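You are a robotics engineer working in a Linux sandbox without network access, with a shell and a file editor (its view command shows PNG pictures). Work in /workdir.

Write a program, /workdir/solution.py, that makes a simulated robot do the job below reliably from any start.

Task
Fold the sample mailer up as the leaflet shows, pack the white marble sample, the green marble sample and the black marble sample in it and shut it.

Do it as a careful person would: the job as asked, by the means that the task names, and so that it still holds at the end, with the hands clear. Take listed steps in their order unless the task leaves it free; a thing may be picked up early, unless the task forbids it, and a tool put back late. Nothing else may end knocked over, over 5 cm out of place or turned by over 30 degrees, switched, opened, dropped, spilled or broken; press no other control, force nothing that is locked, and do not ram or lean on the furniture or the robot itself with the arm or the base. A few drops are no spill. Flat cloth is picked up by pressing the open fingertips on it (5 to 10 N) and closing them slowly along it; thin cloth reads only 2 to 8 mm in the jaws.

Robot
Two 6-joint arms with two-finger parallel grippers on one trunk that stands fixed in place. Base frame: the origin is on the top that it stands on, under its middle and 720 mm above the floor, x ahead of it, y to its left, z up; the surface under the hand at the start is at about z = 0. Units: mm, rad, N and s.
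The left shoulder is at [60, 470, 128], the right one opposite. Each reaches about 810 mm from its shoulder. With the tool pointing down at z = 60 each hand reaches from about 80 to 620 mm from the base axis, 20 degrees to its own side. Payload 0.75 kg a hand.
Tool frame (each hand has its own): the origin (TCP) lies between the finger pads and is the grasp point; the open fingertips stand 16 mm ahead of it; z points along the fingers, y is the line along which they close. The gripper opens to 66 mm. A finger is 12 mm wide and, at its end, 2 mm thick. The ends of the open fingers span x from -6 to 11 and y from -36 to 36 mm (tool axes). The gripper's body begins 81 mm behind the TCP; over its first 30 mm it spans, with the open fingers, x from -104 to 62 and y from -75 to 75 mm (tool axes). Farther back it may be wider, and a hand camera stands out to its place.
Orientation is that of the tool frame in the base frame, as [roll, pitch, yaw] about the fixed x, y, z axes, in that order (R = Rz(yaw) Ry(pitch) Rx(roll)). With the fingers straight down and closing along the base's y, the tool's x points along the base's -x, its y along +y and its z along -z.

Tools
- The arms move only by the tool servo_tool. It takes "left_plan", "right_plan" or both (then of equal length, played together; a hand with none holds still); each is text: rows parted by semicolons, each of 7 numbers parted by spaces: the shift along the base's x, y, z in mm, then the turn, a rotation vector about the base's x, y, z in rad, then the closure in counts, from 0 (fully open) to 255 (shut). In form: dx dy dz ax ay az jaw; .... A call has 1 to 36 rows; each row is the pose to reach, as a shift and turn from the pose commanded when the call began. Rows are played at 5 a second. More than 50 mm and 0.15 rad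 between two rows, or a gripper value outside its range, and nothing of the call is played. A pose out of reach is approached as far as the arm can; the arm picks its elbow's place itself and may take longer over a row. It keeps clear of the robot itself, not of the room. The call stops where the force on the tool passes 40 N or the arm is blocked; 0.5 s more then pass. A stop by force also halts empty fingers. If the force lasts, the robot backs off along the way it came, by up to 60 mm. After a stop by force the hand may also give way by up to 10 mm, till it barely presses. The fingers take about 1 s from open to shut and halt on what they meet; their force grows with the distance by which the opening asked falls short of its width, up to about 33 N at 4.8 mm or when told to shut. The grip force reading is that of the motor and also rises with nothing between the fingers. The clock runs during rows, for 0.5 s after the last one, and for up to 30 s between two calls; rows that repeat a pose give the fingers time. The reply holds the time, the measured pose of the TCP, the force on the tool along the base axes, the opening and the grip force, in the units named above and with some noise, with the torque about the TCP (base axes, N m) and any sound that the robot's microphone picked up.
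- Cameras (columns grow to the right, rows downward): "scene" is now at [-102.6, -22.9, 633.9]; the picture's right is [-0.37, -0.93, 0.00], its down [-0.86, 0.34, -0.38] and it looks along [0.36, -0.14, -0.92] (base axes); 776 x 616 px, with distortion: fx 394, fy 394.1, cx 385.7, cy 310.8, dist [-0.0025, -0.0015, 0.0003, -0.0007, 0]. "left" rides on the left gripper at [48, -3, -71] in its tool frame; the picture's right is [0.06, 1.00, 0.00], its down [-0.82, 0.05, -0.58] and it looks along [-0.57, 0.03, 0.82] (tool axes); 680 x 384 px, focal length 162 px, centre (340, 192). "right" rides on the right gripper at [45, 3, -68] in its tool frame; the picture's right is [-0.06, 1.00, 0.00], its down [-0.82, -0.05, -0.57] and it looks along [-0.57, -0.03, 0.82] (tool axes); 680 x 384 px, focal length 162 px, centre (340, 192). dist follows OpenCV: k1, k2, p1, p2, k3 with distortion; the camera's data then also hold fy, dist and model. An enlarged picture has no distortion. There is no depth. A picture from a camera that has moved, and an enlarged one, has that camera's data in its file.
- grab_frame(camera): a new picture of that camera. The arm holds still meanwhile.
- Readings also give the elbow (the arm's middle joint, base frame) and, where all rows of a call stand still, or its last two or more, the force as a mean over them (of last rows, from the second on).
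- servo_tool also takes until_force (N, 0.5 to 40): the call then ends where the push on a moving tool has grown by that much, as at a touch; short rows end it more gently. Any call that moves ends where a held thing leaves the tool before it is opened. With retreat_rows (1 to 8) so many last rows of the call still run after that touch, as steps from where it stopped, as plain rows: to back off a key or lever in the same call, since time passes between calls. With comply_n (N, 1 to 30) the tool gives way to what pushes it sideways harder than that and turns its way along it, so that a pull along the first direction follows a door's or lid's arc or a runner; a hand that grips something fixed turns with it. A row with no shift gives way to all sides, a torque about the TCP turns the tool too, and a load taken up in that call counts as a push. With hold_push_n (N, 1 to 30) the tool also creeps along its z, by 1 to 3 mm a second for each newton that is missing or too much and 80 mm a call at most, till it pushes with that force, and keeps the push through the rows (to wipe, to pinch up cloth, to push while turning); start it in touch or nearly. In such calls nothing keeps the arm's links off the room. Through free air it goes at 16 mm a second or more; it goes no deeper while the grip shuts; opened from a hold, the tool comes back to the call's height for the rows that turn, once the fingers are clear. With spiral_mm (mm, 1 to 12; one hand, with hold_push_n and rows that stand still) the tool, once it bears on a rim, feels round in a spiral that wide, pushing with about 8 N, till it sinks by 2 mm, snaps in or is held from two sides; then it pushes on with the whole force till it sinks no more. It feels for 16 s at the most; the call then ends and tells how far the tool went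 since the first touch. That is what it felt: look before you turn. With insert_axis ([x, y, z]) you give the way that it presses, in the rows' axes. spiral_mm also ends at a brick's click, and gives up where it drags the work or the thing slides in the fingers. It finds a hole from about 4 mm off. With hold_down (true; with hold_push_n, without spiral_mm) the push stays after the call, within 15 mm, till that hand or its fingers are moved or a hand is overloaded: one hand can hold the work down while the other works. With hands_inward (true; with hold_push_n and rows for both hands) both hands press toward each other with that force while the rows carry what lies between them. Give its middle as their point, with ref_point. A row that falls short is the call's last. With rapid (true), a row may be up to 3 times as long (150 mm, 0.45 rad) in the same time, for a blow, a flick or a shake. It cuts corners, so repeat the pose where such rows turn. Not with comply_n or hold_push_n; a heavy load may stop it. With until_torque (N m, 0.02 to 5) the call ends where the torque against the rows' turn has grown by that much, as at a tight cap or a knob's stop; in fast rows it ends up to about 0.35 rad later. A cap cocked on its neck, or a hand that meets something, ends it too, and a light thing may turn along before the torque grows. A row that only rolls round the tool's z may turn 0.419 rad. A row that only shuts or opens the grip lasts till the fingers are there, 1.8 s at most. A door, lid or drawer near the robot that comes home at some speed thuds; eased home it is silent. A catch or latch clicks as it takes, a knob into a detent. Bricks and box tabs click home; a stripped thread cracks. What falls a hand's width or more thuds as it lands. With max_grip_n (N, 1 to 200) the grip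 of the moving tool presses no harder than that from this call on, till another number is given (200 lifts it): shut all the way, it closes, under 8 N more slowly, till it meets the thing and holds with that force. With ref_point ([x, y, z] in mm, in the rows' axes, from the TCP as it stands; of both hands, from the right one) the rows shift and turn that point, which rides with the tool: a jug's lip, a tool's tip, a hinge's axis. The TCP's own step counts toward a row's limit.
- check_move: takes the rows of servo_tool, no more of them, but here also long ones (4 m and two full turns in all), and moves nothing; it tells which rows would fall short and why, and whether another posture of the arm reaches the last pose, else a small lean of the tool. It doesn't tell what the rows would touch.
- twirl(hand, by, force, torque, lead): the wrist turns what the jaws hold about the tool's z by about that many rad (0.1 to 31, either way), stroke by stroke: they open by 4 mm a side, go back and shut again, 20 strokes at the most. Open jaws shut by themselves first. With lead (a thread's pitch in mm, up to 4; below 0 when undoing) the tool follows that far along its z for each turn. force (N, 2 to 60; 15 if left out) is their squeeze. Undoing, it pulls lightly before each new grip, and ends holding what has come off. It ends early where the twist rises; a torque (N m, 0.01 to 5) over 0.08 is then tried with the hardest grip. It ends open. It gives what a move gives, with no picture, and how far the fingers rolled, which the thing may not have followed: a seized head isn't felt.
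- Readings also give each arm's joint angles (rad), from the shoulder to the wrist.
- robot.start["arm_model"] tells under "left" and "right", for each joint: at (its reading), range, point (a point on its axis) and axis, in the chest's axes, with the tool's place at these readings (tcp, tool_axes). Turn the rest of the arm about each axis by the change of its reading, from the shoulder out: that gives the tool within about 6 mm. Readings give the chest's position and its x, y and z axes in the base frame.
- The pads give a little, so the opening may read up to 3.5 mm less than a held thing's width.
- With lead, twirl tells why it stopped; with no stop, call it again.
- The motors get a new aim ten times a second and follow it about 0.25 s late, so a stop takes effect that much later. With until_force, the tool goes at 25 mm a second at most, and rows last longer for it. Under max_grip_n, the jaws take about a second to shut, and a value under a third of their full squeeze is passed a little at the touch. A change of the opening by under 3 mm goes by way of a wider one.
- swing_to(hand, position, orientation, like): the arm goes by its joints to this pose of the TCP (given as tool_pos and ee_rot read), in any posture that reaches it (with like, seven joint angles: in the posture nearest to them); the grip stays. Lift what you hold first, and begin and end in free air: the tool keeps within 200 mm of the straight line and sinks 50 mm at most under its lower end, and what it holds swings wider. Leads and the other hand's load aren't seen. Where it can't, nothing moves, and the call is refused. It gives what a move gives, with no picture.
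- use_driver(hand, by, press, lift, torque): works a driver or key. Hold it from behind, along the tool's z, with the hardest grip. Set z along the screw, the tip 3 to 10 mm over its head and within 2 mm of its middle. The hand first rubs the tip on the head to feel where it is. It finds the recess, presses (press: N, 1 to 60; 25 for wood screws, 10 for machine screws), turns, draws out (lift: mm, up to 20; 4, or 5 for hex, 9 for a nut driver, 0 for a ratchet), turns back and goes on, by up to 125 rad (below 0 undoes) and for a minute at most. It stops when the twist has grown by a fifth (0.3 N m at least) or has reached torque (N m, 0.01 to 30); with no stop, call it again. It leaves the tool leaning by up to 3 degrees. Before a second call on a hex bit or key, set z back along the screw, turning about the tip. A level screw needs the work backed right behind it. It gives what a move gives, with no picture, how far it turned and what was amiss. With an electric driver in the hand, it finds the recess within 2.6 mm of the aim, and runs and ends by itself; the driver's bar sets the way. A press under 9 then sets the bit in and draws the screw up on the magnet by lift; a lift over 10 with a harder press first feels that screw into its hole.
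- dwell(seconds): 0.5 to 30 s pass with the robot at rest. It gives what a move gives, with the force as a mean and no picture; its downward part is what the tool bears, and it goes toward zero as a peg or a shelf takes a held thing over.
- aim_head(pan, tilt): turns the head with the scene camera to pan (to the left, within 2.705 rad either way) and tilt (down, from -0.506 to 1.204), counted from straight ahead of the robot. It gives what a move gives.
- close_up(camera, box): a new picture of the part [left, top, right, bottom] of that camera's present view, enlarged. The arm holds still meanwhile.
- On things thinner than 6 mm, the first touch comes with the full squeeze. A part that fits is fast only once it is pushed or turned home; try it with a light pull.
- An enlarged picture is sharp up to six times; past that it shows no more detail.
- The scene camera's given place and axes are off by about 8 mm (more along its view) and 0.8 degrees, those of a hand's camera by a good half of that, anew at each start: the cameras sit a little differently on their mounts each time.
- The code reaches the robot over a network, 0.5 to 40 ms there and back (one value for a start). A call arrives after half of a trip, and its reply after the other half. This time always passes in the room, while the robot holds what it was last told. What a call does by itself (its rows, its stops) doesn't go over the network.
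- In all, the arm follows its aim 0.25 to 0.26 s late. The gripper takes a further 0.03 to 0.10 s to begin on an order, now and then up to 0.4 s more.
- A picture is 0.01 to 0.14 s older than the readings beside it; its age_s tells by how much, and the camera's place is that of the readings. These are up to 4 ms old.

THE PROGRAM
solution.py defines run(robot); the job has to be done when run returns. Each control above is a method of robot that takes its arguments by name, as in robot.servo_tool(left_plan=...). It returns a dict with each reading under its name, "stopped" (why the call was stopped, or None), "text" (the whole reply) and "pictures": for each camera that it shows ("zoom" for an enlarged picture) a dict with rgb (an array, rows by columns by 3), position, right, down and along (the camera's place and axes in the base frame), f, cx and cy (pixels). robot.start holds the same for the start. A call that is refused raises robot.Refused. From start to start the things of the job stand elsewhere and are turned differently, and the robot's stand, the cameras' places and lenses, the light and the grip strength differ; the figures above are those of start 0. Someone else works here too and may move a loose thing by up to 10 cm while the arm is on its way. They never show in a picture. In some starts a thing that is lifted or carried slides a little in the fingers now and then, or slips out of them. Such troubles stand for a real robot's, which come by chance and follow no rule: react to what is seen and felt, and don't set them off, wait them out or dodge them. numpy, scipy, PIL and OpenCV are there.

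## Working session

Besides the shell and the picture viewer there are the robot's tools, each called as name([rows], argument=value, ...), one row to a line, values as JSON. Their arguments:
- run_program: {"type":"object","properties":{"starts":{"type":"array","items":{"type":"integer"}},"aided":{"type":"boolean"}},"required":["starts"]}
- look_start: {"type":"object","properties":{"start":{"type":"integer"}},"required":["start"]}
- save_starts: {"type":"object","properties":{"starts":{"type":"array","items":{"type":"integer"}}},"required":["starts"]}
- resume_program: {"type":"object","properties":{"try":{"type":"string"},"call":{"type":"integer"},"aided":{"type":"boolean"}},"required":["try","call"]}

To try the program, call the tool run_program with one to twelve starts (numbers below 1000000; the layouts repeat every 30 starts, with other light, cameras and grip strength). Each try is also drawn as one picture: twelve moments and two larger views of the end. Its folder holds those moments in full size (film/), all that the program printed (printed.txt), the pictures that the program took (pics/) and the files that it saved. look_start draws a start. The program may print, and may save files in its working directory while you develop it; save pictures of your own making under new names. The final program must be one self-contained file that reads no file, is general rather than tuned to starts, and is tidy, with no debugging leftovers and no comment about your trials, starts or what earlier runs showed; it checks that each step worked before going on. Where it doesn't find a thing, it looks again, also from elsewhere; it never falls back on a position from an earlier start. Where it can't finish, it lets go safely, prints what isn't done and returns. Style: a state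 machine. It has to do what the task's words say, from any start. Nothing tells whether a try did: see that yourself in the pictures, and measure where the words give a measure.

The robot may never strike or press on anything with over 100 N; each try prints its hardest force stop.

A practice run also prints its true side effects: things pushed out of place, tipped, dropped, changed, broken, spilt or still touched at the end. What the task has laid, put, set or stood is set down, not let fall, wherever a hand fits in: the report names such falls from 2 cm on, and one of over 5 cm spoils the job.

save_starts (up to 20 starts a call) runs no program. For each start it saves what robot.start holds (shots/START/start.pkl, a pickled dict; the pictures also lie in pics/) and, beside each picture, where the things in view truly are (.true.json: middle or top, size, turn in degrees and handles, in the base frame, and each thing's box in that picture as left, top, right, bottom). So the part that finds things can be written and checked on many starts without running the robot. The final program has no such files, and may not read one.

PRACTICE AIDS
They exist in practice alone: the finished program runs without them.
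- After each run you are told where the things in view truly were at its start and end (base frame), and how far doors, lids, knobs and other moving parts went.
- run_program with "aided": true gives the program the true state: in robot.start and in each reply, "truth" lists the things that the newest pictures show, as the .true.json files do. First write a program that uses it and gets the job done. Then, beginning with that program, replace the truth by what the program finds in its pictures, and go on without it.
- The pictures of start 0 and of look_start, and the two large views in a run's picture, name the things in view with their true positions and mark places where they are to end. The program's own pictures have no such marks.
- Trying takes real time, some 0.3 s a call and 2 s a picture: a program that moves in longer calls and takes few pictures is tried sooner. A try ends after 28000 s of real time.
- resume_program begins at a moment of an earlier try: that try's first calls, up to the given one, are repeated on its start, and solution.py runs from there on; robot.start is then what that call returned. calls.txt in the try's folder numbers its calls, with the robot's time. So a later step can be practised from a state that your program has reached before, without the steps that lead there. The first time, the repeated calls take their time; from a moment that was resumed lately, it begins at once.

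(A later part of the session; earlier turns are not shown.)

```bash
cd /workdir; cat src/a_base.py src/b_shape.py
```

```text
"""Fold the sample mailer, pack the three marble samples in it and shut it.

Units are mm, N and, unless a name says otherwise, degrees. The mailer's frame has its origin under the
middle of the base panel, with u toward the lid, v to the left and z up.
"""
import re

import cv2
import numpy as np
from scipy.spatial.transform import Rotation

HANDS = ('left', 'right')
SIDE = {'left': 1, 'right': -1}
OTHER = {'left': 'right', 'right': 'left'}
UP, DOWN = np.array([0., 0., 1.]), np.diag([-1., 1., -1.])
OPEN, SHUT = 66., 0.
TIP_AHEAD, WRIST_BEHIND = 16., 216.
SLIDING_FRICTION = .55


class Failed(Exception):
    """A step did not work."""


# ---------------------------------------------------------------- geometry

def vec(*values):
    return np.array(values, float)


def turn(rotvec):
    return cv2.Rodrigues(np.asarray(rotvec, float))[0]


def turn_of(matrix):
    return Rotation.from_matrix(matrix).as_rotvec()


def rot_x(angle):
    return turn([np.radians(angle), 0, 0])


def rot_y(angle):
    return turn([0, np.radians(angle), 0])


def rot_z(angle):
    return turn([0, 0, np.radians(angle)])


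def cos(angle):
    return np.cos(np.radians(angle))


def sin(angle):
    return np.sin(np.radians(angle))


def wrap(angle, period=360):
    return (angle + period / 2) % period - period / 2


def norm(vector):
    return float(np.linalg.norm(vector))


def leaning(lean, toward, roll=0):
    """Tool axes whose fingers point down and, by `lean`, toward the heading `toward`.

    With no roll the fingers close in the plane of the lean.
    """
    return rot_z(toward) @ rot_y(-lean) @ rot_z(roll + 90) @ DOWN


class Frame:
    """A place on the table."""

    def __init__(self, x=0., y=0., yaw=0.):
        self.x, self.y, self.yaw = x, y, yaw
        self.origin, self.axes = vec(x, y, 0), rot_z(yaw)

    def world(self, points):
        return np.asarray(points, float) @ self.axes.T + self.origin

    def local(self, points):
        return (np.asarray(points, float) - self.origin) @ self.axes

    def moved(self, step):
        return Frame(self.x + step[0], self.y + step[1], self.yaw + step[2])

    def step_to(self, goal):
        return vec(goal.x - self.x, goal.y - self.y, wrap(goal.yaw - self.yaw))

    def near(self, goal, distance, angle=180):
        step = self.step_to(goal)
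        return norm(step[:2]) <= distance and abs(step[2]) <= angle


# ---------------------------------------------------------------- arms

class Pose:
    """Where the point between the fingertips is to be, the opening, and the force it is to put forth."""

    def __init__(self, at=None, axes=None, gap=None, push=(0, 0, 0)):
        self.at = None if at is None else np.array(at, float)
        self.axes, self.gap, self.push = axes, gap, np.array(push, float)

    def after(self, last, frame):
        return Pose(last.at if self.at is None else frame.world(self.at),
                    last.axes if self.axes is None else frame.axes @ self.axes,
                    last.gap if self.gap is None else self.gap, frame.axes @ self.push)

    def toward(self, goal, share):
        return Pose(self.at + share * (goal.at - self.at),
                    turn(share * turn_of(goal.axes @ self.axes.T)) @ self.axes,
                    self.gap + share * (goal.gap - self.gap), self.push + share * (goal.push - self.push))


class Arm:
    """An arm's kinematics, its calibration and what it was last told."""
    JOINTS = [0, 1, 3, 4, 5, 6]
    STIFFNESS = vec(72, 200, 130, 40, 110, 10)

    def __init__(self, hand, start):
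        model, chest = start['arm_model'][hand], vec(0, 0, 128)
        self.hand = hand
        self.zero = np.array(model['at'])[self.JOINTS]
        self.range = np.array(model['range'])[self.JOINTS]
        self.points = np.array(model['point'])[self.JOINTS] + chest
        self.shafts = np.array(model['axis'])[self.JOINTS]
        self.shafts /= np.linalg.norm(self.shafts, axis=1)[:, None]
        self.tcp = np.array(model['tcp']) + chest
        self.tool = Rotation.from_matrix(np.array(model['tool_axes']).T).as_matrix()
        self.joint_error, self.shift, self.mount = np.zeros(6), np.zeros(3), np.zeros(6)
        self.heading = np.zeros(6)
        self.read(start)
        self.rebase(self.gap)

    def read(self, reply):
        key = self.hand + '_'
        self.read_at = vec(*reply[key + 'tool_pos'])
        self.read_axes = Rotation.from_euler('xyz', reply[key + 'ee_rot']).as_matrix()
        self.joints = np.array(reply[key + 'joint angles'])[self.JOINTS]
        self.force, self.torque = vec(*reply[key + 'contact_force']), vec(*reply[key + 'ft_torque'])
        self.gap = reply[key + 'finger_gap']
        self.correct()

    def correct(self):
        """Work out where the fingertips truly are."""
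        at, axes, _ = self.forward(self.joints)
        true_at, true_axes, _ = self.forward(self.joints + self.joint_error)
        self.axes = true_axes @ axes.T @ self.read_axes
        self.at = self.read_at + true_at - at + self.shift + TIP_AHEAD * self.axes[:, 2]

    def rebase(self, gap):
        """Take the measured pose as the commanded one, as the robot does after a stop."""
        self.told = self.read_at, self.read_axes
        self.goal = Pose(self.at, self.axes, gap)
        self.bias = np.zeros(6)
        self.unsure = True

    def forward(self, joints):
        axes, offset, points, shafts = np.eye(3), np.zeros(3), [], []
        for point, shaft, angle in zip(self.points, self.shafts, joints - self.zero):
            points.append(axes @ point + offset)
            shafts.append(axes @ shaft)
            step = turn(shaft * angle)
            offset = axes @ (point - step @ point) + offset
            axes = axes @ step
        at, shafts = axes @ self.tcp + offset, np.array(shafts)
        return at, axes @ self.tool, np.vstack([np.cross(shafts, at - np.array(points)).T, shafts.T])

    def inverse(self, at, axes, joints):
        joints = np.array(joints)
        for _ in range(40):
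            now, now_axes, jacobian = self.forward(joints)
            miss = np.r_[at - now, 200 * cv2.Rodrigues(axes @ now_axes.T)[0].ravel()]
            jacobian[3:] *= 200
            step = np.linalg.solve(jacobian.T @ jacobian + 10 * np.eye(6), jacobian.T @ miss)
            size = np.abs(step).max()
            joints += step * min(1, .3 / max(size, 1e-9))
            if size < 2e-5:
                break
        return joints

    def joints_for(self, pose, near):
        """The joint readings at which the fingertips are truly at the pose."""
        at = pose.at - TIP_AHEAD * pose.axes[:, 2] - self.shift
        return self.inverse(at, pose.axes, near + self.joint_error) - self.joint_error

    def lag(self, joints, heading, push):
        """How far the joints stay behind their aim from weight, friction and a push at the tips."""
        _, axes, jacobian = self.forward(joints)
        lever = -(jacobian[2] + np.cross(jacobian[3:].T, -130 * axes[:, 2])[:, 2])
        rising = vec(-4, .024 * lever[1] - 5.2, 2, .1 * lever[3] - 4, .1 * lever[4] - 2.6, -5)
        falling = vec(4, .086 * lever[1] - 6.9, .029 * lever[2] + 8.8, .1 * lever[3] + 4, .1 * lever[4] + 3, 5)
        torque = jacobian[:3].T @ push + jacobian[3:].T @ np.cross(TIP_AHEAD * axes[:, 2], push)
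        return ((rising + falling + heading * (rising - falling)) / 2 - torque / self.STIFFNESS) * 1e-3

    def aims(self, poses):
        """The poses to command so that the fingertips pass through the given ones."""
        joints = rest = self.inverse(self.read_at, self.read_axes, self.joints)
        aims = []
        for pose in poses:
            joints = self.joints_for(pose, joints)
            moving = np.abs(joints - rest) > .0012
            self.heading = np.where(moving, np.sign(joints - rest), self.heading)
            rest = np.where(moving, joints, rest)
            aims.append(self.forward(joints - self.lag(joints, self.heading, pose.push) + self.bias)[:2])
        return aims

    def posture(self, pose):
        """The joint readings for a pose, with the wrist bent down and no joint wound past half a turn."""
        wrist = pose.at - WRIST_BEHIND * pose.axes[:, 2] - self.shift
        reach = wrist - self.points[0]
        joints = vec(np.arctan2(reach[1], reach[0]) * self.shafts[0, 2], 0, 1.5, 0, 0, 0)
        for _ in range(15):
            at, axes, jacobian = self.forward(joints)
            lever = (TIP_AHEAD - WRIST_BEHIND) * axes[:, 2]
            slopes = jacobian[:3, :3] + np.cross(jacobian[3:, :3].T, lever).T
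            joints[:3] += np.clip(np.linalg.lstsq(slopes, wrist - at - lever, rcond=1e-2)[0], -.25, .25)
        basis = np.c_[jacobian[3:, 3:5], np.cross(*jacobian[3:, 3:5].T)]
        joints[3:] = Rotation.from_matrix(basis.T @ pose.axes @ axes.T @ basis).as_euler('XYX')
        return joints - self.joint_error

    def miss(self):
        """How far each joint is from its goal."""
        now = self.inverse(self.read_at, self.read_axes, self.joints)
        return self.joints_for(self.goal, now) - now

    def reckon_told(self):
        """In free air, recover the commanded pose from the measured one."""
        now = self.inverse(self.read_at, self.read_axes, self.joints)
        self.told = self.forward(now - self.lag(now, self.heading, np.zeros(3)))[:2]
        self.unsure = False

    def after_stop(self):
        """Recover the commanded pose from the measured one and the load on the joints."""
        now = self.inverse(self.read_at, self.read_axes, self.joints)
        self.told = self.forward(now - self.lag(now, np.zeros(6), -self.force))[:2]
        self.bias, self.unsure = np.zeros(6), True


class Body:
    """The robot's two arms, moved in the calibrated frame. A move that is stopped raises Failed."""
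    MAX_ROWS = 28

    def __init__(self, robot):
        self.robot = robot
        self.arms = {hand: Arm(hand, robot.start) for hand in HANDS}
        self.heard = ''

    def call(self, control, **arguments):
        try:
            reply = getattr(self.robot, control)(**arguments)
        except self.robot.Refused as refusal:
            raise Failed('the robot refused %s: %s' % (control, refusal))
        if 'left_tool_pos' in reply:
            for arm in self.arms.values():
                arm.read(reply)
        self.heard += str(reply.get('heard') or '')
        return reply

    def picture(self, camera):
        return self.call('grab_frame', camera=camera)['pictures'][camera]

    def wait(self, seconds):
        self.call('dwell', seconds=seconds)

    def swing(self, hand, pose):
        """Go by the joints through free air; this also fixes the commanded pose."""
        arm = self.arms[hand]
        gap, tcp = arm.goal.gap, pose.at - TIP_AHEAD * pose.axes[:, 2]
        reply = self.call('swing_to', hand=hand, position=list(tcp),
                          orientation=list(Rotation.from_matrix(pose.axes).as_euler('xyz')))
        arm.rebase(gap)
        if reply['stopped']:
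            raise Failed('the %s arm was stopped on its way' % hand)
        arm.told, arm.goal, arm.unsure = (tcp, pose.axes), Pose(pose.at, pose.axes, gap), False

    def move(self, frame=Frame(), step=35, turn_step=5.5, linger=0, squeeze=None, **paths):
        """Take one hand or both through poses given in the frame, and linger for so many rows at the last."""
        paths = {hand: path if isinstance(path, list) else [path] for hand, path in paths.items()}
        rows = {hand: [] for hand in paths}
        last = {hand: self.arms[hand].goal for hand in paths}
        for poses in zip(*paths.values()):
            goals = {hand: pose.after(last[hand], frame) for hand, pose in zip(paths, poses)}
            count = max(max(norm(goal.at - last[hand].at) / step,
                            np.degrees(norm(turn_of(goal.axes @ last[hand].axes.T))) / turn_step,
                            norm(goal.push - last[hand].push) / 5) for hand, goal in goals.items())
            count = max(1, int(np.ceil(count - 1e-6)))
            for hand, goal in goals.items():
                rows[hand] += [last[hand].toward(goal, (k + 1) / count) for k in range(count)]
            last = goals
        rows = {hand: poses + [poses[-1]] * linger for hand, poses in rows.items()}
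        for k in range(0, len(next(iter(rows.values()))), self.MAX_ROWS):
            self.play({hand: poses[k:k + self.MAX_ROWS] for hand, poses in rows.items()},
                      {'max_grip_n': squeeze} if squeeze else {})

    def play(self, rows, options, restarts=3):
        """Play rows of poses in one call. If the call ends because the fingers lost touch, play the rest anew."""
        aims = {hand: [self.arms[hand].told] + self.arms[hand].aims(poses) for hand, poses in rows.items()}
        plans, sources = {hand + '_plan': [] for hand in rows}, []
        for k in range(len(next(iter(rows.values())))):
            steps = {hand: (aim[k + 1][0] - aim[k][0], turn_of(aim[k + 1][1] @ aim[k][1].T))
                     for hand, aim in aims.items()}
            parts = 1 + int(max(max(norm(shift) / 48, norm(twist) / .14) for shift, twist in steps.values()))
            sources += [k] * parts
            for hand, (shift, twist) in steps.items():
                (at, axes), (from_at, from_axes) = aims[hand][0], aims[hand][k]
                jaw = round(255 * np.clip(1 - rows[hand][k].gap / OPEN, 0, 1))
                for share in np.arange(1, parts + 1) / parts:
                    row = *(from_at + share * shift - at), *turn_of(turn(share * twist) @ from_axes @ axes.T)
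                    plans[hand + '_plan'].append(' '.join('%.4f' % x for x in row) + ' %d' % jaw)
        reply = self.call('servo_tool', **{key: '; '.join(plan) for key, plan in plans.items()}, **options)
        for hand, poses in rows.items():
            self.arms[hand].told, self.arms[hand].goal = aims[hand][-1], poses[-1]
        for hand, arm in self.arms.items():
            if reply['stopped'] or hand + ' hand out of reach' in reply['text']:
                arm.after_stop()
        if not reply['stopped']:
            return
        row = re.search(r'stopped in row (\d+)', reply['text'])
        if 'left the tool' in reply['text'] and row and restarts:
            rest = {hand: poses[sources[min(int(row[1]), len(sources)) - 1]:] for hand, poses in rows.items()}
            count = len(next(iter(rest.values())))
            rest = {hand: rest.get(hand, [arm.goal] * count) for hand, arm in self.arms.items()}
            return self.play(rest, options, restarts - 1)
        for arm in self.arms.values():
            arm.goal = Pose(arm.at, arm.axes, SHUT if arm.goal.gap < 1 and arm.gap < 40 else arm.gap)
        raise Failed('a hand was stopped: %s' % reply['stopped'])

    def route(self, hand, frame, pose, height):
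        """The way to a pose over the given height, with the wrist's joints turning evenly."""
        arm = self.arms[hand]
        goal = pose.after(arm.goal, frame)
        ends = [Pose((*end.at[:2], max(end.at[2], height)), end.axes) for end in (arm.goal, goal)]
        first, last = arm.joints_for(ends[0], arm.joints), arm.posture(ends[1])
        way = [Pose(ends[0].at)]
        for share in np.linspace(0, 1, 7)[1:]:
            axes = arm.forward(first + share * (last - first) + arm.joint_error)[1]
            way.append(Pose(ends[0].at + share * (ends[1].at - ends[0].at), axes, goal.gap))
        return way + [Pose(goal.at, goal.axes)]

    def travel(self, frame=Frame(), height=0, exact=True, **poses):
        """Take one hand or both through free air to poses given in the frame."""
        self.move(step=45, turn_step=7, **{hand: self.route(hand, frame, pose, height) for hand, pose in poses.items()})
        if exact:
            self.settle(*poses)

    def settle(self, *hands, within=1.2):
        """In free air, take out what the joints' friction has left of the way."""
        for attempt in range(3):
            off = [hand for hand in hands if norm(self.arms[hand].at - self.arms[hand].goal.at) > within]
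            for hand in hands:
                arm = self.arms[hand]
                if arm.unsure or (hand in off and norm(arm.at - arm.goal.at) > 4):
                    arm.reckon_told()
                    arm.bias = np.zeros(6)
                elif hand in off and attempt:
                    arm.bias += .7 * arm.miss()
            if not off:
                break
            self.move(**{hand: Pose() for hand in off})
        for hand in hands:
            self.arms[hand].bias = np.zeros(6)

    def touch_down(self, *hands, force=8.):
        """Sink until the fingertips, or what they hold, bear on something."""
        arms = [self.arms[hand] for hand in hands]
        tops = [arm.at[2] for arm in arms]
        for _ in range(30):
            before = [arm.at[2] for arm in arms]
            self.move(**{arm.hand: Pose((*arm.goal.at[:2], arm.at[2] - 1), push=-force * UP) for arm in arms})
            still = [arm for height, arm in zip(before, arms) if height - arm.at[2] < .4]
            if len(still) == len(arms) and all(arm.force[2] > 3 for arm in arms):
                for arm in arms:
                    arm.bias = np.zeros(6)
                return
            for arm in still:
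                if arm.force[2] <= 3:
                    arm.bias += arm.miss()
            if any(top - arm.at[2] > 40 for top, arm in zip(tops, arms)):
                break
        raise Failed('the fingers met nothing to bear on')

    def press(self, hand, force):
        """Press down where the fingertips are."""
        arm = self.arms[hand]
        self.move(linger=1, **{hand: Pose((*arm.goal.at[:2], arm.at[2]), push=-force * UP)})

    def rub(self, force, **goals):
        """Slide to poses while pressing down, at whatever height the fingertips have met the table."""
        paths = {}
        for hand, goal in goals.items():
            arm = self.arms[hand]
            way = vec(*(goal.at - arm.goal.at)[:2], 0)
            push = force * (SLIDING_FRICTION * way / max(norm(way), 3) - UP)
            paths[hand] = [Pose(vec(*arm.goal.at[:2], arm.at[2]) + share * way, axes, push=push)
                           for share, axes in ((.2, None), (1, goal.axes))]
        self.move(step=12, **paths)

    def lift(self, height, *hands):
        """Stop pressing and rise by so much."""
        self.move(**{hand: [Pose(), Pose(self.arms[hand].goal.at + height * UP)] for hand in hands})

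    def draw_back(self, hand, distance):
        """Retreat along the fingers."""
        goal = self.arms[hand].goal
        self.move(**{hand: Pose(goal.at - distance * goal.axes[:, 2])})


# ---------------------------------------------------------------- the mailer's shape

CARD = 3.
WALL_U, WALL_V, LID_U, TUCK_U = 56.6, 88.3, 114.6, 224.2
EAR_V, WING_V, TOP_V, INNER_V, EDGE_V, FRONT_U = 85., 77., 146.3, 153.3, 210.5, -114.8
EAR = [(112.3, 85.8), (110.4, 113.4), (96.7, 138.4), (63.5, 138.4), (59.6, 134.3), (59.6, 85.8)]
WING = [(217.3, 77.8), (200.3, 126.6), (163.7, 126.6), (148, 117), (138, 109.5), (129, 101.5), (122.5, 93),
        (118.5, 85), (117, 77.8)]
TUCK = [(275.3, 50.5), (273.5, 58.8), (268.8, 66), (261, 71), (252.5, 72.7), (TUCK_U, 72.7)]
INNER = [(53.5, INNER_V), (50.3, EDGE_V), (40.7, EDGE_V), (39, 213.3), (20.5, 213.3), (18.8, EDGE_V)]
FRONT = [(FRONT_U, 85.8), (FRONT_U, 10.8), (-109.5, 9.3), (-105.6, 5.4)]


def mirror_u(points):
    return [(-u, v) for u, v in points[::-1]]


def mirror_v(points):
    return [(u, -v) for u, v in points[::-1]]


def both_v(points):
    return points + mirror_v(points)


SIDE_FLAP = [(WALL_U, WALL_V), (58, 95), (58, 147.8), (53.8, 147.8)] + INNER
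OUTLINE = np.array(both_v(TUCK + [(TUCK_U, 77.8)] + WING + [(LID_U, 77.8), (LID_U, 85.8)] + EAR + SIDE_FLAP
                          + mirror_u(SIDE_FLAP) + mirror_u(EAR) + FRONT))
SLOTS = [np.array([(a, c), (a, d), (b, d), (b, c)]) for a, b in ((17.8, 41.7), (-41.7, -17.8))
         for c, d in ((80, 84.7), (-84.7, -80))]


def rim(polygon, spacing, shortest=9., outward=1):
    """Points along a polygon's sides, with the sides' outward normals."""
    polygon = np.asarray(polygon, float)
    following = np.roll(polygon, -1, 0)
    sense = outward * np.sign(np.sum(polygon[:, 0] * following[:, 1] - polygon[:, 1] * following[:, 0]))
    points, normals = [], []
    for a, b in zip(polygon, following):
        length = norm(b - a)
        if length >= shortest:
            along, count = (b - a) / length, max(1, int((length - 3) / spacing))
            points += [a + along * (1.5 + (k + .5) / count * (length - 3)) for k in range(count)]
            normals += [sense * vec(along[1], -along[0])] * count
    return np.array(points), np.array(normals)


def flat_edges():
    """Points and normals of the edges at which the flat blank shows against the table."""
    points, normals = rim(OUTLINE, 4)
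    seen = (np.abs(np.abs(points[:, 0]) - 58.8) > 2) | (np.abs(points[:, 1]) > 140)
    parts = [(points[seen], normals[seen])] + [rim(slot, 4, 4, -1) for slot in SLOTS]
    points, normals = (np.vstack(part) for part in zip(*parts))
    return np.c_[points, np.full(len(points), CARD)], np.c_[normals, np.zeros(len(points))]


FLAT_EDGES = flat_edges()


def panel_table():
    """For each panel: its parent, a point of its crease, the way it points when flat, and its outline."""
    panels = {
        'base': (None, (0, 0), (1, 0), both_v([(WALL_U, WALL_V), (-WALL_U, WALL_V)])),
        'front': ('base', (-WALL_U, 0), (-1, 0), both_v([(-WALL_U, 85.8), (FRONT_U, 85.8)])),
        'back': ('base', (WALL_U, 0), (1, 0), both_v([(LID_U, 85.8), (WALL_U, 85.8)])),
        'lid': ('back', (LID_U, 0), (1, 0), both_v([(TUCK_U, 77.8), (LID_U, 77.8)])),
        'tuck': ('lid', (TUCK_U, 0), (1, 0), both_v(TUCK))}
    for hand, side in SIDE.items():
        for name, parent, crease, outline in (
                ('front ear', 'front', EAR_V, mirror_u(EAR)), ('back ear', 'back', EAR_V, EAR),
                ('wing', 'lid', WING_V, WING),
                ('outer', 'base', WALL_V, [(58, WALL_V), (58, TOP_V), (-58, TOP_V), (-58, WALL_V)]),
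                ('top', hand + ' outer', TOP_V, [(54, TOP_V), (54, INNER_V), (-54, INNER_V), (-54, TOP_V)]),
                ('inner', hand + ' top', INNER_V, INNER[:2] + mirror_u(INNER[:2]))):
            panels[hand + ' ' + name] = parent, (0, side * crease), (0, side), [(u, side * v) for u, v in outline]
    return panels


def slab(outline, height):
    return np.array([(u, v, z) for u, v in outline for z in (0, height)], float)


def block(low_u, high_u, low_v, high_v, height=0):
    return slab([(low_u, low_v), (low_u, high_v), (high_u, high_v), (high_u, low_v)], height)


PANELS = panel_table()
SLABS = {name: slab(panel[3], CARD) for name, panel in PANELS.items()}
SAMPLE = block(-35, 35, -17.5, 17.5, 16)


class Mailer:
    """The mailer's place and the angles of its creases."""

    def __init__(self, frame, angles=None):
        self.frame, self.angles = frame, dict(angles or dict.fromkeys(list(PANELS)[1:], 0.))

    def solids(self):
        """The corners of each panel in the table's frame."""
        placed = {'base': (self.frame.axes, self.frame.origin)}
        for name, angle in self.angles.items():
            parent, crease, way, _ = PANELS[name]
            axes, offset = placed[parent]
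            step, pivot = turn(np.radians(angle) * vec(way[1], -way[0], 0)), vec(*crease, CARD / 2)
            placed[name] = axes @ step, axes @ (pivot - step @ pivot) + offset
        return [SLABS[name] @ axes.T + offset for name, (axes, offset) in placed.items()]

    def changed(self, names, step):
        """The mailer moved by the step's first three values, with the named creases turned by the others."""
        turned = {name: self.angles[name] + change for name, change in zip(names, step[3:])}
        return Mailer(self.frame.moved(step[:3]), {**self.angles, **turned})
```

```bash
cd /workdir; cat src/c_cameras.py src/d_seeing.py src/e_room.py
```

```text
# ---------------------------------------------------------------- pictures

class View:
    """A picture with the lens and the place of its camera."""

    def __init__(self, picture, at=None, axes=None):
        self.picture, self.rgb = picture, picture['rgb']
        self.at = vec(*picture['position']) if at is None else at
        if axes is None:
            axes = Rotation.from_matrix(np.array([picture['right'], picture['down'], picture['along']]).T).as_matrix()
        self.axes = axes
        self.focal = vec(picture['f'], picture.get('fy', picture['f']))
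        self.centre = vec(picture['cx'], picture['cy'])

    def pixels(self, points):
        seen = (np.asarray(points, float) - self.at) @ self.axes
        flat = seen[..., :2] / np.maximum(seen[..., 2:], 1e-3)
        if self.picture.get('dist') is not None:
            k1, k2, p1, p2, k3 = self.picture['dist']
            a, b, r = flat[..., :1], flat[..., 1:], np.minimum((flat ** 2).sum(-1, keepdims=True), 2.5)
            flat = flat * (1 + k1 * r + k2 * r ** 2 + k3 * r ** 3) + np.concatenate(
                [2 * p1 * a * b + p2 * (r + 2 * a * a), p1 * (r + 2 * b * b) + 2 * p2 * a * b], -1)
        return flat * self.focal + self.centre

    def inside(self, pixels, margin=3):
        return ((pixels > margin) & (pixels < vec(*self.rgb.shape[1::-1]) - margin)).all(-1)

    def moved(self, step):
        """The same picture from a camera shifted (mm) and turned (mrad) by the step."""
        return View(self.picture, self.at + step[:3], turn(step[3:] * 1e-3) @ self.axes)

    def carried(self, old, new):
        """The same picture from a camera that stands to the new frame as this one does to the old."""
        return View(self.picture, new.world(old.local(self.at)), new.axes @ old.axes.T @ self.axes)


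def sample(image, pixels):
    """The image's values at the pixels."""
    pixels = np.asarray(pixels, np.float32)
    grid = pixels.reshape(-1, pixels.shape[-2], 2) - .5
    values = cv2.remap(image, grid[..., 0], grid[..., 1], cv2.INTER_LINEAR, borderMode=cv2.BORDER_REPLICATE)
    return values.reshape(pixels.shape[:-1] + image.shape[2:])


def cardness(rgb):
    """High on the card, lower on the wooden table."""
    colours = rgb.astype(np.float32)
    return cv2.GaussianBlur(1.3 * colours[..., 1] - colours[..., 2], (0, 0), .7)


def edge_normals(view, points, normals, tangents):
    """Where edge points lie in the picture, with the edges' directions and outward normals there."""
    pixels = view.pixels(points)
    along = view.pixels(points + .5 * tangents) - pixels
    along /= np.linalg.norm(along, axis=1)[:, None] + 1e-9
    across = np.c_[along[:, 1], -along[:, 0]]
    across *= np.sign(((view.pixels(points + .5 * normals) - pixels) * across).sum(1) + 1e-12)[:, None]
    return pixels, along, across


def peaks(response, offsets, reach):
    """For each row, the offset and the height of the strongest response near the middle."""
    best = np.clip((response * np.exp(-.5 * (offsets / (.9 * reach)) ** 2)).argmax(1), 1, len(offsets) - 2)
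    before, top, after = (response[np.arange(len(best)), best + k] for k in (-1, 0, 1))
    fine = np.clip(.5 * (before - after) / np.minimum(before - 2 * top + after, -1e-6), -1, 1)
    return offsets[best] + .5 * fine, top


def place_camera(view, blank, reaches=(22, 12, 6, 3, 2, 2)):
    """Fit a camera's place to the flat blank's edges. Returns the view and how many edge points agree."""
    points, normals = blank.world(FLAT_EDGES[0]), FLAT_EDGES[1] @ blank.axes.T
    image = cardness(view.rgb)
    bright = view.rgb.max(-1)
    hidden = cv2.dilate((bright < .42 * np.percentile(bright, 90)).astype(np.uint8), np.ones((5, 5))).astype(np.float32)
    for reach in reaches:
        pixels, along, across = edge_normals(view, points, normals, np.cross(normals, [0, 0, 1.]))
        offsets = np.arange(-reach - 1, reach + 1.01, .5)
        line = pixels[:, None] + offsets[:, None] * across[:, None]
        profile = sum(sample(image, line + k * along[:, None]) for k in (-1, 0, 1)) / 3
        offset, height = peaks(profile[:, :-4] - profile[:, 4:], offsets[2:-2], reach)
        found = pixels + offset[:, None] * across
        good = (view.inside(pixels) & ((points - view.at) @ view.axes[:, 2] > 20) & (height > 5)
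                & (sample(hidden, found) < .01))
        if good.sum() < 20:
            return view, 0
        for k in range(6):
            now = view.pixels(points[good])
            miss = ((found[good] - now) * across[good]).sum(1)
            slopes = np.stack([((view.moved(.01 * unit).pixels(points[good]) - now) * across[good]).sum(1) / .01
                               for unit in np.eye(6)], 1)
            scale = max(.35, reach / 4 * .75 ** k)
            weighted = slopes.T / (1 + (miss / scale) ** 2) ** (2 if k else 1)
            view = view.moved(np.linalg.solve(weighted @ slopes + 1e-3 * scale ** 2 * np.eye(6), weighted @ miss))
    return view, int((np.abs(miss) < .7).sum())


def level_camera(view, blank, reaches):
    """Fit height and tilt of the camera, and the blank's place, taking the camera's x, y and heading as given."""
    fitted, agree = place_camera(view, blank, reaches)
    yaw = np.degrees(turn_of(view.axes @ fitted.axes.T)[2])
    old, new = Frame(*fitted.at[:2]), Frame(*view.at[:2], yaw)
    return fitted.carried(old, new), Frame(*new.world(old.local(blank.origin))[:2], blank.yaw + yaw), agree


def hand_view(arm, picture):
    """A hand camera's picture at the camera's calibrated place."""
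    given = View(picture)
    at, axes = (given.at - arm.read_at) @ arm.read_axes, arm.read_axes.T @ given.axes
    return View(picture, arm.at + arm.axes @ (at + arm.mount[:3] - vec(0, 0, TIP_AHEAD)),
                arm.axes @ turn(arm.mount[3:]) @ axes)


def sighting(arm, given, fitted):
    """The linear equations that one located picture gives for joint errors, arm shift and camera mount."""
    at, axes, jacobian = arm.forward(arm.joints)
    jacobian[:3] += np.cross(jacobian[3:].T, given.at - at).T
    zero = np.zeros((3, 3))
    slopes = np.hstack([jacobian, np.vstack([np.eye(3), zero]), np.block([[axes, zero], [zero, axes]])])
    weights = vec(1, 1, 1, 200, 200, 200)
    return slopes * weights[:, None], np.r_[fitted.at - given.at, turn_of(fitted.axes @ given.axes.T)] * weights


def calibrate(arm, sightings):
    """Solve the sightings for the arm's errors. Returns the typical miss in mm."""
    slopes, seen = (np.concatenate(part) for part in zip(*sightings))
    spread = vec(.02, .02, .02, .03, .03, .03, 10, 10, 1.5, 3, 3, 3, .006, .006, .006)
    weights = np.ones(len(seen))
    for _ in range(6):
        weighted = slopes.T * weights
        errors = np.linalg.solve(weighted @ slopes + np.diag(.5 / spread ** 2), weighted @ seen)
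        miss = seen - slopes @ errors
        weights = 1 / (1 + (miss / 1.2) ** 2)
    arm.joint_error, arm.shift, arm.mount = errors[:6], errors[6:9], errors[9:]
    arm.correct()
    return 1.48 * float(np.median(np.abs(miss)))


# ---------------------------------------------------------------- finding things

def on_table(eye, points):
    """Where the lines from the eye through the points meet the table."""
    return eye[:2] + (points[..., :2] - eye[:2]) * eye[2] / (eye[2] - points[..., 2:])


class Chart:
    """A picture laid out on the table's plane, with x along its rows and y down its columns."""

    def __init__(self, view, low, high, scale, wood=None):
        self.eye, self.low, self.scale = view.at, vec(*low), scale
        x, y = np.meshgrid(*(np.arange(a, b, scale) for a, b in zip(low, high)))
        self.places = np.dstack([x, y, 0 * x])
        pixels = view.pixels(self.places)
        self.seen = view.inside(pixels, 1) & ((self.places - view.at) @ view.axes[:, 2] > 10)
        self.rgb = sample(view.rgb.astype(np.float32), pixels)
        red, green, blue = cv2.split(cv2.GaussianBlur(np.log(self.rgb + 4), (0, 0), .8))
        tints = np.dstack([red - blue, green - (red + blue) / 2, red])
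        self.wood = self.wood_among(tints[self.seen]) if wood is None else wood
        self.warmth, self.greenness, self.light = np.moveaxis(tints - self.wood, 2, 0).astype(np.float32)

    @staticmethod
    def wood_among(tints):
        """The commonest warm tint."""
        warm = tints[tints[:, 0] > np.percentile(tints[:, 0], 90) - .25]
        wood = np.median(warm[warm[:, 1] < np.median(warm[:, 1])], 0)
        for _ in range(4):
            wood = np.median(warm[(np.abs(warm - wood)[:, :2] < (.09, .035)).all(1)], 0)
        return wood

    def greyness(self):
        """From -1 on wood and card to 1 on grey, black, white or green things."""
        return np.clip((-self.warmth - .15) / .07 + np.maximum(-self.light - .5, 0) / .12, -1, 1) * self.seen

    def card(self):
        """From -1 on wood and on white things to 1 on card; 0 where the robot or a dark thing hides the table."""
        card = np.clip((.35 * self.warmth + self.greenness - .052) / .03, -1, 1)
        grey = np.clip(self.greyness(), 0, 1)
        return (card * (1 - grey) - grey * (self.light > .15)).astype(np.float32) * self.seen

    def cells(self, points):
        """Where the points show in the chart."""
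        return (on_table(self.eye, points) - self.low) / self.scale

    def cover(self, solids):
        """The part of the chart that convex solids cover."""
        mask = np.zeros(self.seen.shape, np.uint8)
        for corners in solids:
            cv2.fillConvexPoly(mask, cv2.convexHull(np.round(16 * self.cells(corners)).astype(np.int32)), 1, shift=4)
        return mask

    def total(self, evidence, solids):
        """The evidence summed over what the solids cover, in square millimetres."""
        mask = self.cover(solids)
        return cv2.mean(evidence, mask)[0] * cv2.countNonZero(mask) * self.scale ** 2

    def sweep(self, evidence, solids, about):
        """For each cell, the evidence summed over what the solids would cover if `about` were moved there."""
        mask = self.cover(solids)
        anchor = np.round(self.cells(about)).astype(int)
        left, top, width, height = cv2.boundingRect(np.vstack([cv2.findNonZero(mask)[:, 0], anchor]).astype(np.int32))
        return self.scale ** 2 * cv2.filter2D(evidence, -1, mask[top:top + height, left:left + width].astype(np.float32),
                                              anchor=(int(anchor[0] - left), int(anchor[1] - top)),
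                                              borderType=cv2.BORDER_CONSTANT)


def climb(score, spread, rounds):
    """The step from zero at which the score is highest, found by an evolution strategy."""
    random = np.random.default_rng(0)
    step, scatter = np.zeros(len(spread)), np.diag(np.square(spread, dtype=float))
    for _ in range(rounds):
        tries = random.multivariate_normal(np.zeros(len(step)), scatter, 14)
        tries = np.vstack([tries, -tries])
        best = tries[np.argsort([-score(step + each) for each in tries])[:7]]
        step, scatter = step + best.mean(0), .68 * scatter + .32 * best.T @ best / len(best)
    return step


def search_mailer(chart, mailer, yaws):
    """The mailer, folded as it is, at the place in the whole chart that it fits best."""
    evidence, middle = chart.card(), chart.places.mean((0, 1))
    best = -np.inf, None
    for yaw in yaws:
        sums = chart.sweep(evidence, Mailer(Frame(*middle[:2], yaw), mailer.angles).solids(), middle)
        cell = np.unravel_index(sums.argmax(), sums.shape)
        best = max(best, (sums[cell], Frame(*chart.places[cell][:2], yaw)), key=lambda found: found[0])
    return Mailer(best[1], mailer.angles)


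def fit_mailer(chart, mailer, creases, spread=3.):
    """Fit the mailer's place and its creases, each named with the angles between which it may stand.

    Returns the mailer and the area of it that lies where the chart shows bare table.
    """
    evidence, names = chart.card(), list(creases)

    def score(step):
        return chart.total(evidence, mailer.changed(names, step).solids()) - 1.5 * np.abs(step[3:]).sum()

    for rounds in (10, 26):
        for k, (name, (low, high)) in enumerate(creases.items()):
            steps = np.outer(np.r_[0, np.arange(low, high + 1, 4) - mailer.angles[name]], np.eye(3 + len(names))[3 + k])
            mailer = mailer.changed(names, max(steps, key=score))
        mailer = mailer.changed(names, climb(score, [spread, spread, spread / 3] + [2.5] * len(names), rounds))
        spread = 1.5
    bare = (cv2.GaussianBlur(evidence, (0, 0), 1.5) < -.5) & (chart.greyness() < 0) & (chart.cover(mailer.solids()) > 0)
    return mailer, cv2.countNonZero(cv2.erode(bare.astype(np.uint8), np.ones((3, 3)))) * chart.scale ** 2


def colour_of(chart, frame):
    """Which of the three samples lies at the frame."""
    mask = chart.cover([frame.world(SAMPLE * (.92, .85, 1))]) > 0
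    if np.percentile(chart.greenness[mask], 65) > .085:
        return 'green'
    return 'white' if np.percentile(chart.light[mask], 30) > -.25 else 'black'


def find_samples(chart, count=8):
    """The things in the chart that have a sample's outline, best first, each as (fit, colour, frame).

    The fit is 1 for a grey outline with clear table all round it, and 0 where the two look alike.
    """
    evidence, middle = chart.greyness() + ~chart.seen * np.float32(.5), chart.places.mean((0, 1))
    halo = SAMPLE * (42 / 35, 24.5 / 17.5, 1)

    def contrast(measure, frame):
        inner, outer = (measure([frame.world(solid)]) for solid in (SAMPLE, halo))
        area, whole = (chart.cover([frame.world(solid)]).sum() * chart.scale ** 2 + 1e-6 for solid in (SAMPLE, halo))
        return (inner / area - (outer - inner) / (whole - area + 1e-6)) / 2

    def fit(frame):
        return contrast(lambda solids: chart.total(evidence, solids), frame)

    yaws = np.arange(0, 180, 12)
    fits = np.array([contrast(lambda solids: chart.sweep(evidence, solids, middle), Frame(*middle[:2], yaw))
                     for yaw in yaws])
    best, found = fits.max(0), []
    for _ in range(count):
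        cell = np.unravel_index(best.argmax(), best.shape)
        if best[cell] < .35:
            break
        best[np.linalg.norm(chart.places - chart.places[cell], axis=2) < 38] = 0
        frame = Frame(*chart.places[cell][:2], yaws[fits[:, cell[0], cell[1]].argmax()])
        frame = frame.moved(climb(lambda step: fit(frame.moved(step)), [3, 3, 5], 14))
        found.append((fit(frame), colour_of(chart, frame), frame))
    return sorted(found, key=lambda each: -each[0])


class Eyes:
    """The cameras, with what has been learnt about the scene camera's mount."""
    PANS, TILT = (0, -.35, .35), 1.1
    TABLE = (-200, -640), (620, 440)

    def __init__(self, body):
        self.body, self.shift, self.twist = body, np.zeros(3), np.eye(3)
        self.view = self.wood = self.pan = None

    def scene_view(self, picture):
        given = View(picture)
        return View(picture, given.at + given.axes @ self.shift, given.axes @ self.twist)

    def overview(self, pan=0):
        """A chart of the whole table."""
        if pan != self.pan:
            self.body.call('aim_head', pan=pan, tilt=self.TILT)
        self.pan, self.view = pan, self.scene_view(self.body.picture('scene'))
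        chart = Chart(self.view, *self.TABLE, 4)
        self.wood = chart.wood
        return chart

    def close_view(self, points, pan=0):
        """An enlarged picture of the part of the scene in which the points lie."""
        if pan != self.pan:
            self.overview(pan)
        size, pixels = vec(*self.view.rgb.shape[1::-1]) - 1, self.view.pixels(points)
        half = size * min(.5, (np.ptp(pixels, axis=0) / size).max() / 2 + .015)
        middle = np.clip((pixels.min(0) + pixels.max(0)) / 2, half, size - half)
        reply = self.body.call('close_up', camera='scene', box=[int(x) for x in (*(middle - half), *(middle + half))])
        return self.scene_view(reply['pictures']['zoom'])

    def close_chart(self, points, scale, pan=0):
        view = self.close_view(points, pan)
        flat = on_table(view.at, points)
        return Chart(view, flat.min(0) - 10, flat.max(0) + 10, scale, self.wood)

    def hand_chart(self, hand, points, scale):
        view = hand_view(self.body.arms[hand], self.body.picture(hand))
        flat = on_table(view.at, points)
        return Chart(view, flat.min(0), flat.max(0), scale)

    def level(self, blank):
        """Learn the scene camera's height and tilt from the flat blank. Returns the blank's place."""
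        view = self.close_view(blank.world(slab(1.1 * OUTLINE, CARD)))
        fitted, blank, agree = level_camera(view, blank, (22, 12, 6, 3, 2, 2))
        if agree < 120:
            raise Failed('the edges of the blank are not to be seen')
        given = View(view.picture)
        self.shift, self.twist = (fitted.at - given.at) @ given.axes, given.axes.T @ fitted.axes
        self.view = self.scene_view(self.view.picture)
        return blank

    def samples(self, colours):
        """Where the samples of these colours lie. Those not seen at once are sought with the head turned."""
        found = {}
        for pan in self.PANS:
            for fit, colour, frame in find_samples(self.close_chart(block(-70, 590, -300, 380), 2, pan), 10):
                if fit > .74 and colour in colours:
                    found.setdefault(colour, frame)
            if len(found) == len(colours):
                return found
        raise Failed('the %s sample is not to be seen' % ' and the '.join(set(colours) - set(found)))


# ---------------------------------------------------------------- room on the table

POLE, MOUNT = 30., 190.
HAND_CORNERS = np.array([(x, y, -97) for x in (-30, 30) for y in (-75, -35, 0, 35, 75)]
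                        + [(x, y, -100) for x in (-104, -70, 62) for y in (-25, 25)] + [(0, 0, -WRIST_BEHIND)], float)
GRIPS = np.array([(u, side * v, 0) for side in (1, -1) for u, v in (
    (0, 182), (0, 117), (-30, 55), (30, 55), (40, 0), (85, 60), (-85, 60), (150, 50), (195, 50), (178, 100),
    (250, 40), (85, 112), (-85, 112))], float)


def lattice(low_u, high_u, low_v, high_v):
    return [(u, v, 0) for u in np.linspace(low_u, high_u, 2 + (high_u - low_u) // 25)
            for v in np.linspace(low_v, high_v, 2 + (high_v - low_v) // 25)]


BLANK_RIM = slab(rim(OUTLINE, 20, 5)[0], 0)[::2]
ROOM_FOR_WALLS = np.vstack([BLANK_RIM, lattice(280, 420, 0, 60)])
ROOM_FOR_SIDES = np.array(lattice(-60, 60, -215, 215) + lattice(-60, 0, 215, 350) + lattice(60, 160, -200, 130))


class Room:
    """How far each place on the table is from the things that have no part in the job."""

    def __init__(self, chart, solids, arms):
        self.low, self.scale = chart.low, chart.scale
        own = cv2.dilate(chart.cover(solids), np.ones((9, 9))) > 0
        for arm in arms.values():
            own |= np.linalg.norm(chart.places[..., :2] - arm.points[0][:2], axis=2) < MOUNT
        x, y = chart.places[..., 0], chart.places[..., 1]
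        own |= (x < -25) | (y < -480) | (x < 70) & (y < 170)
        taken = ((chart.greyness() > 0) | (chart.card() > 0) | ~chart.seen) & ~own
        taken = cv2.morphologyEx(taken.astype(np.uint8), cv2.MORPH_OPEN, np.ones((3, 3)))
        taken = cv2.morphologyEx(taken, cv2.MORPH_CLOSE, np.ones((5, 5)))
        outside, inside = (cv2.distanceTransform(mask, cv2.DIST_L2, 5) for mask in (1 - taken, taken))
        self.distance = (outside - inside) * chart.scale

    def clearance(self, points):
        cells = np.round((points[..., :2] - self.low) / self.scale).astype(int)
        cells = np.clip(cells, 0, np.array(self.distance.shape[::-1]) - 1)
        return self.distance[cells[..., 1], cells[..., 0]]

    def crowding(self, points, margin=12):
        """By how much the points come nearer to other things than the margin."""
        return max(0., margin - float(self.clearance(points).min()))

    def place_for(self, points, wish, shifts):
        """The place near the wished one at which the points are clear of other things."""
        steps = [vec(x, y, yaw) for x in shifts[0] for y in shifts[1] for yaw in shifts[2]]
        return wish.moved(min(steps, key=lambda step: 8 * self.crowding(wish.moved(step).world(points))
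                              + norm(step * (1, 1, 3))))

    def parking(self):
        """Three free places for the samples, side by side and left of where the mailer is folded."""
        spots = [Frame(x, 266, 90) for x in (-2, 58, 118)]
        return [self.place_for(SAMPLE * (1, 1.6, 0), spot, ([0], range(-16, 25, 8), [0])) for spot in spots]

    def middle(self, others):
        """A free place between the arms, away from the other places given."""
        spots = [Frame(x, y) for x in range(200, 301, 25) for y in range(-10, 91, 25)]
        return max(spots, key=lambda spot: min(110, self.clearance(spot.origin),
                                               *(norm(spot.origin - other.origin) for other in others))
                   - .1 * norm(spot.origin - (230, 40, 0)))

    def strain(self, arm, pose):
        """0 for a pose that the arm takes with ease; more near its joints' ends, the robot's pole or other things."""
        joints = arm.posture(pose)
        at, axes, _ = arm.forward(joints + arm.joint_error)
        miss = norm(at + arm.shift + TIP_AHEAD * axes[:, 2] - pose.at)
        spare = min((joints - arm.range[:, 0]).min(), (arm.range[:, 1] - joints).min())
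        stretch = norm((pose.at - WRIST_BEHIND * pose.axes[:, 2] - arm.points[0])[:2])
        corners = pose.at + HAND_CORNERS @ pose.axes.T
        from_pole = np.linalg.norm(corners[:, :2], axis=1).min() - POLE
        return (10 * max(0, miss - 2) + 150 * max(0, .3 - spare) + max(0, stretch - 550) + max(0, 35 - from_pole)
                + .25 * self.crowding(corners, 0))

    def way_for_blank(self, arms, start, goal):
        """The next place to slide the blank to: the goal, or one from which it gets there past other things."""
        def cost(stops):
            legs = list(zip(stops, stops[1:]))
            if not all(grips_for(arms, *leg) for leg in legs):
                return np.inf
            swept = np.array([frame.world(BLANK_RIM) for leg in legs for frame in between(*leg, 8)[1:]])
            turned_alone = sum(abs(a.step_to(b)[2]) for a, b in legs if len(grips_for(arms, a, b)) < 2)
            return 10 * self.crowding(swept) + 5 * turned_alone + sum(60 + norm(a.step_to(b) * (1, 1, 2)) for a, b in legs)

        ways = [[start, goal]] + [[start, Frame(x, y, start.yaw + share * start.step_to(goal)[2]), goal]
                                  for x in range(60, 261, 40) for y in range(-170, 1, 40) for share in (0, .35, .7)
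                                  if not start.near(Frame(x, y), 35) or share]
        return min(ways, key=cost)[1]


def between(start, goal, steps):
    return [start.moved(share * start.step_to(goal)) for share in np.linspace(0, 1, steps + 1)]


def grips_for(arms, start, goal):
    """Where on the flat blank each hand should press to slide it: two hands if they can, else the right one."""
    ways = np.array([frame.world(GRIPS) for frame in between(start, goal, 4)])[..., :2]
    usable = {}
    for hand, arm in arms.items():
        shoulder = arm.points[0][:2]
        reach = np.linalg.norm(ways - shoulder, axis=-1)
        nearest = np.clip((shoulder - ways) @ shoulder / reach ** 2, 0, 1)[..., None] * (ways - shoulder) + shoulder
        usable[hand] = np.flatnonzero(((reach > 230) & (reach < 570) & (np.linalg.norm(nearest, axis=-1) > 105)
                                       & (np.linalg.norm(ways, axis=-1) > 135) & (ways[..., 0] > -30)).all(0))
    lefts, rights = (ways[..., 1][:, usable[hand]] for hand in HANDS)
    apart = (lefts[:, :, None] - rights[:, None, :]).min(0)
    if (apart > 190).any():
        left, right = np.unravel_index(np.where(apart > 190, np.abs(apart - 260), np.inf).argmin(), apart.shape)
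        return {'left': GRIPS[usable['left'][left]], 'right': GRIPS[usable['right'][right]]}
    central = [grip for grip in GRIPS[usable['right']] if norm(grip - (40, 0, 0)) < 130]
    return {'right': min(central, key=lambda grip: norm(grip - (40, 0, 0)))} if central else {}
```

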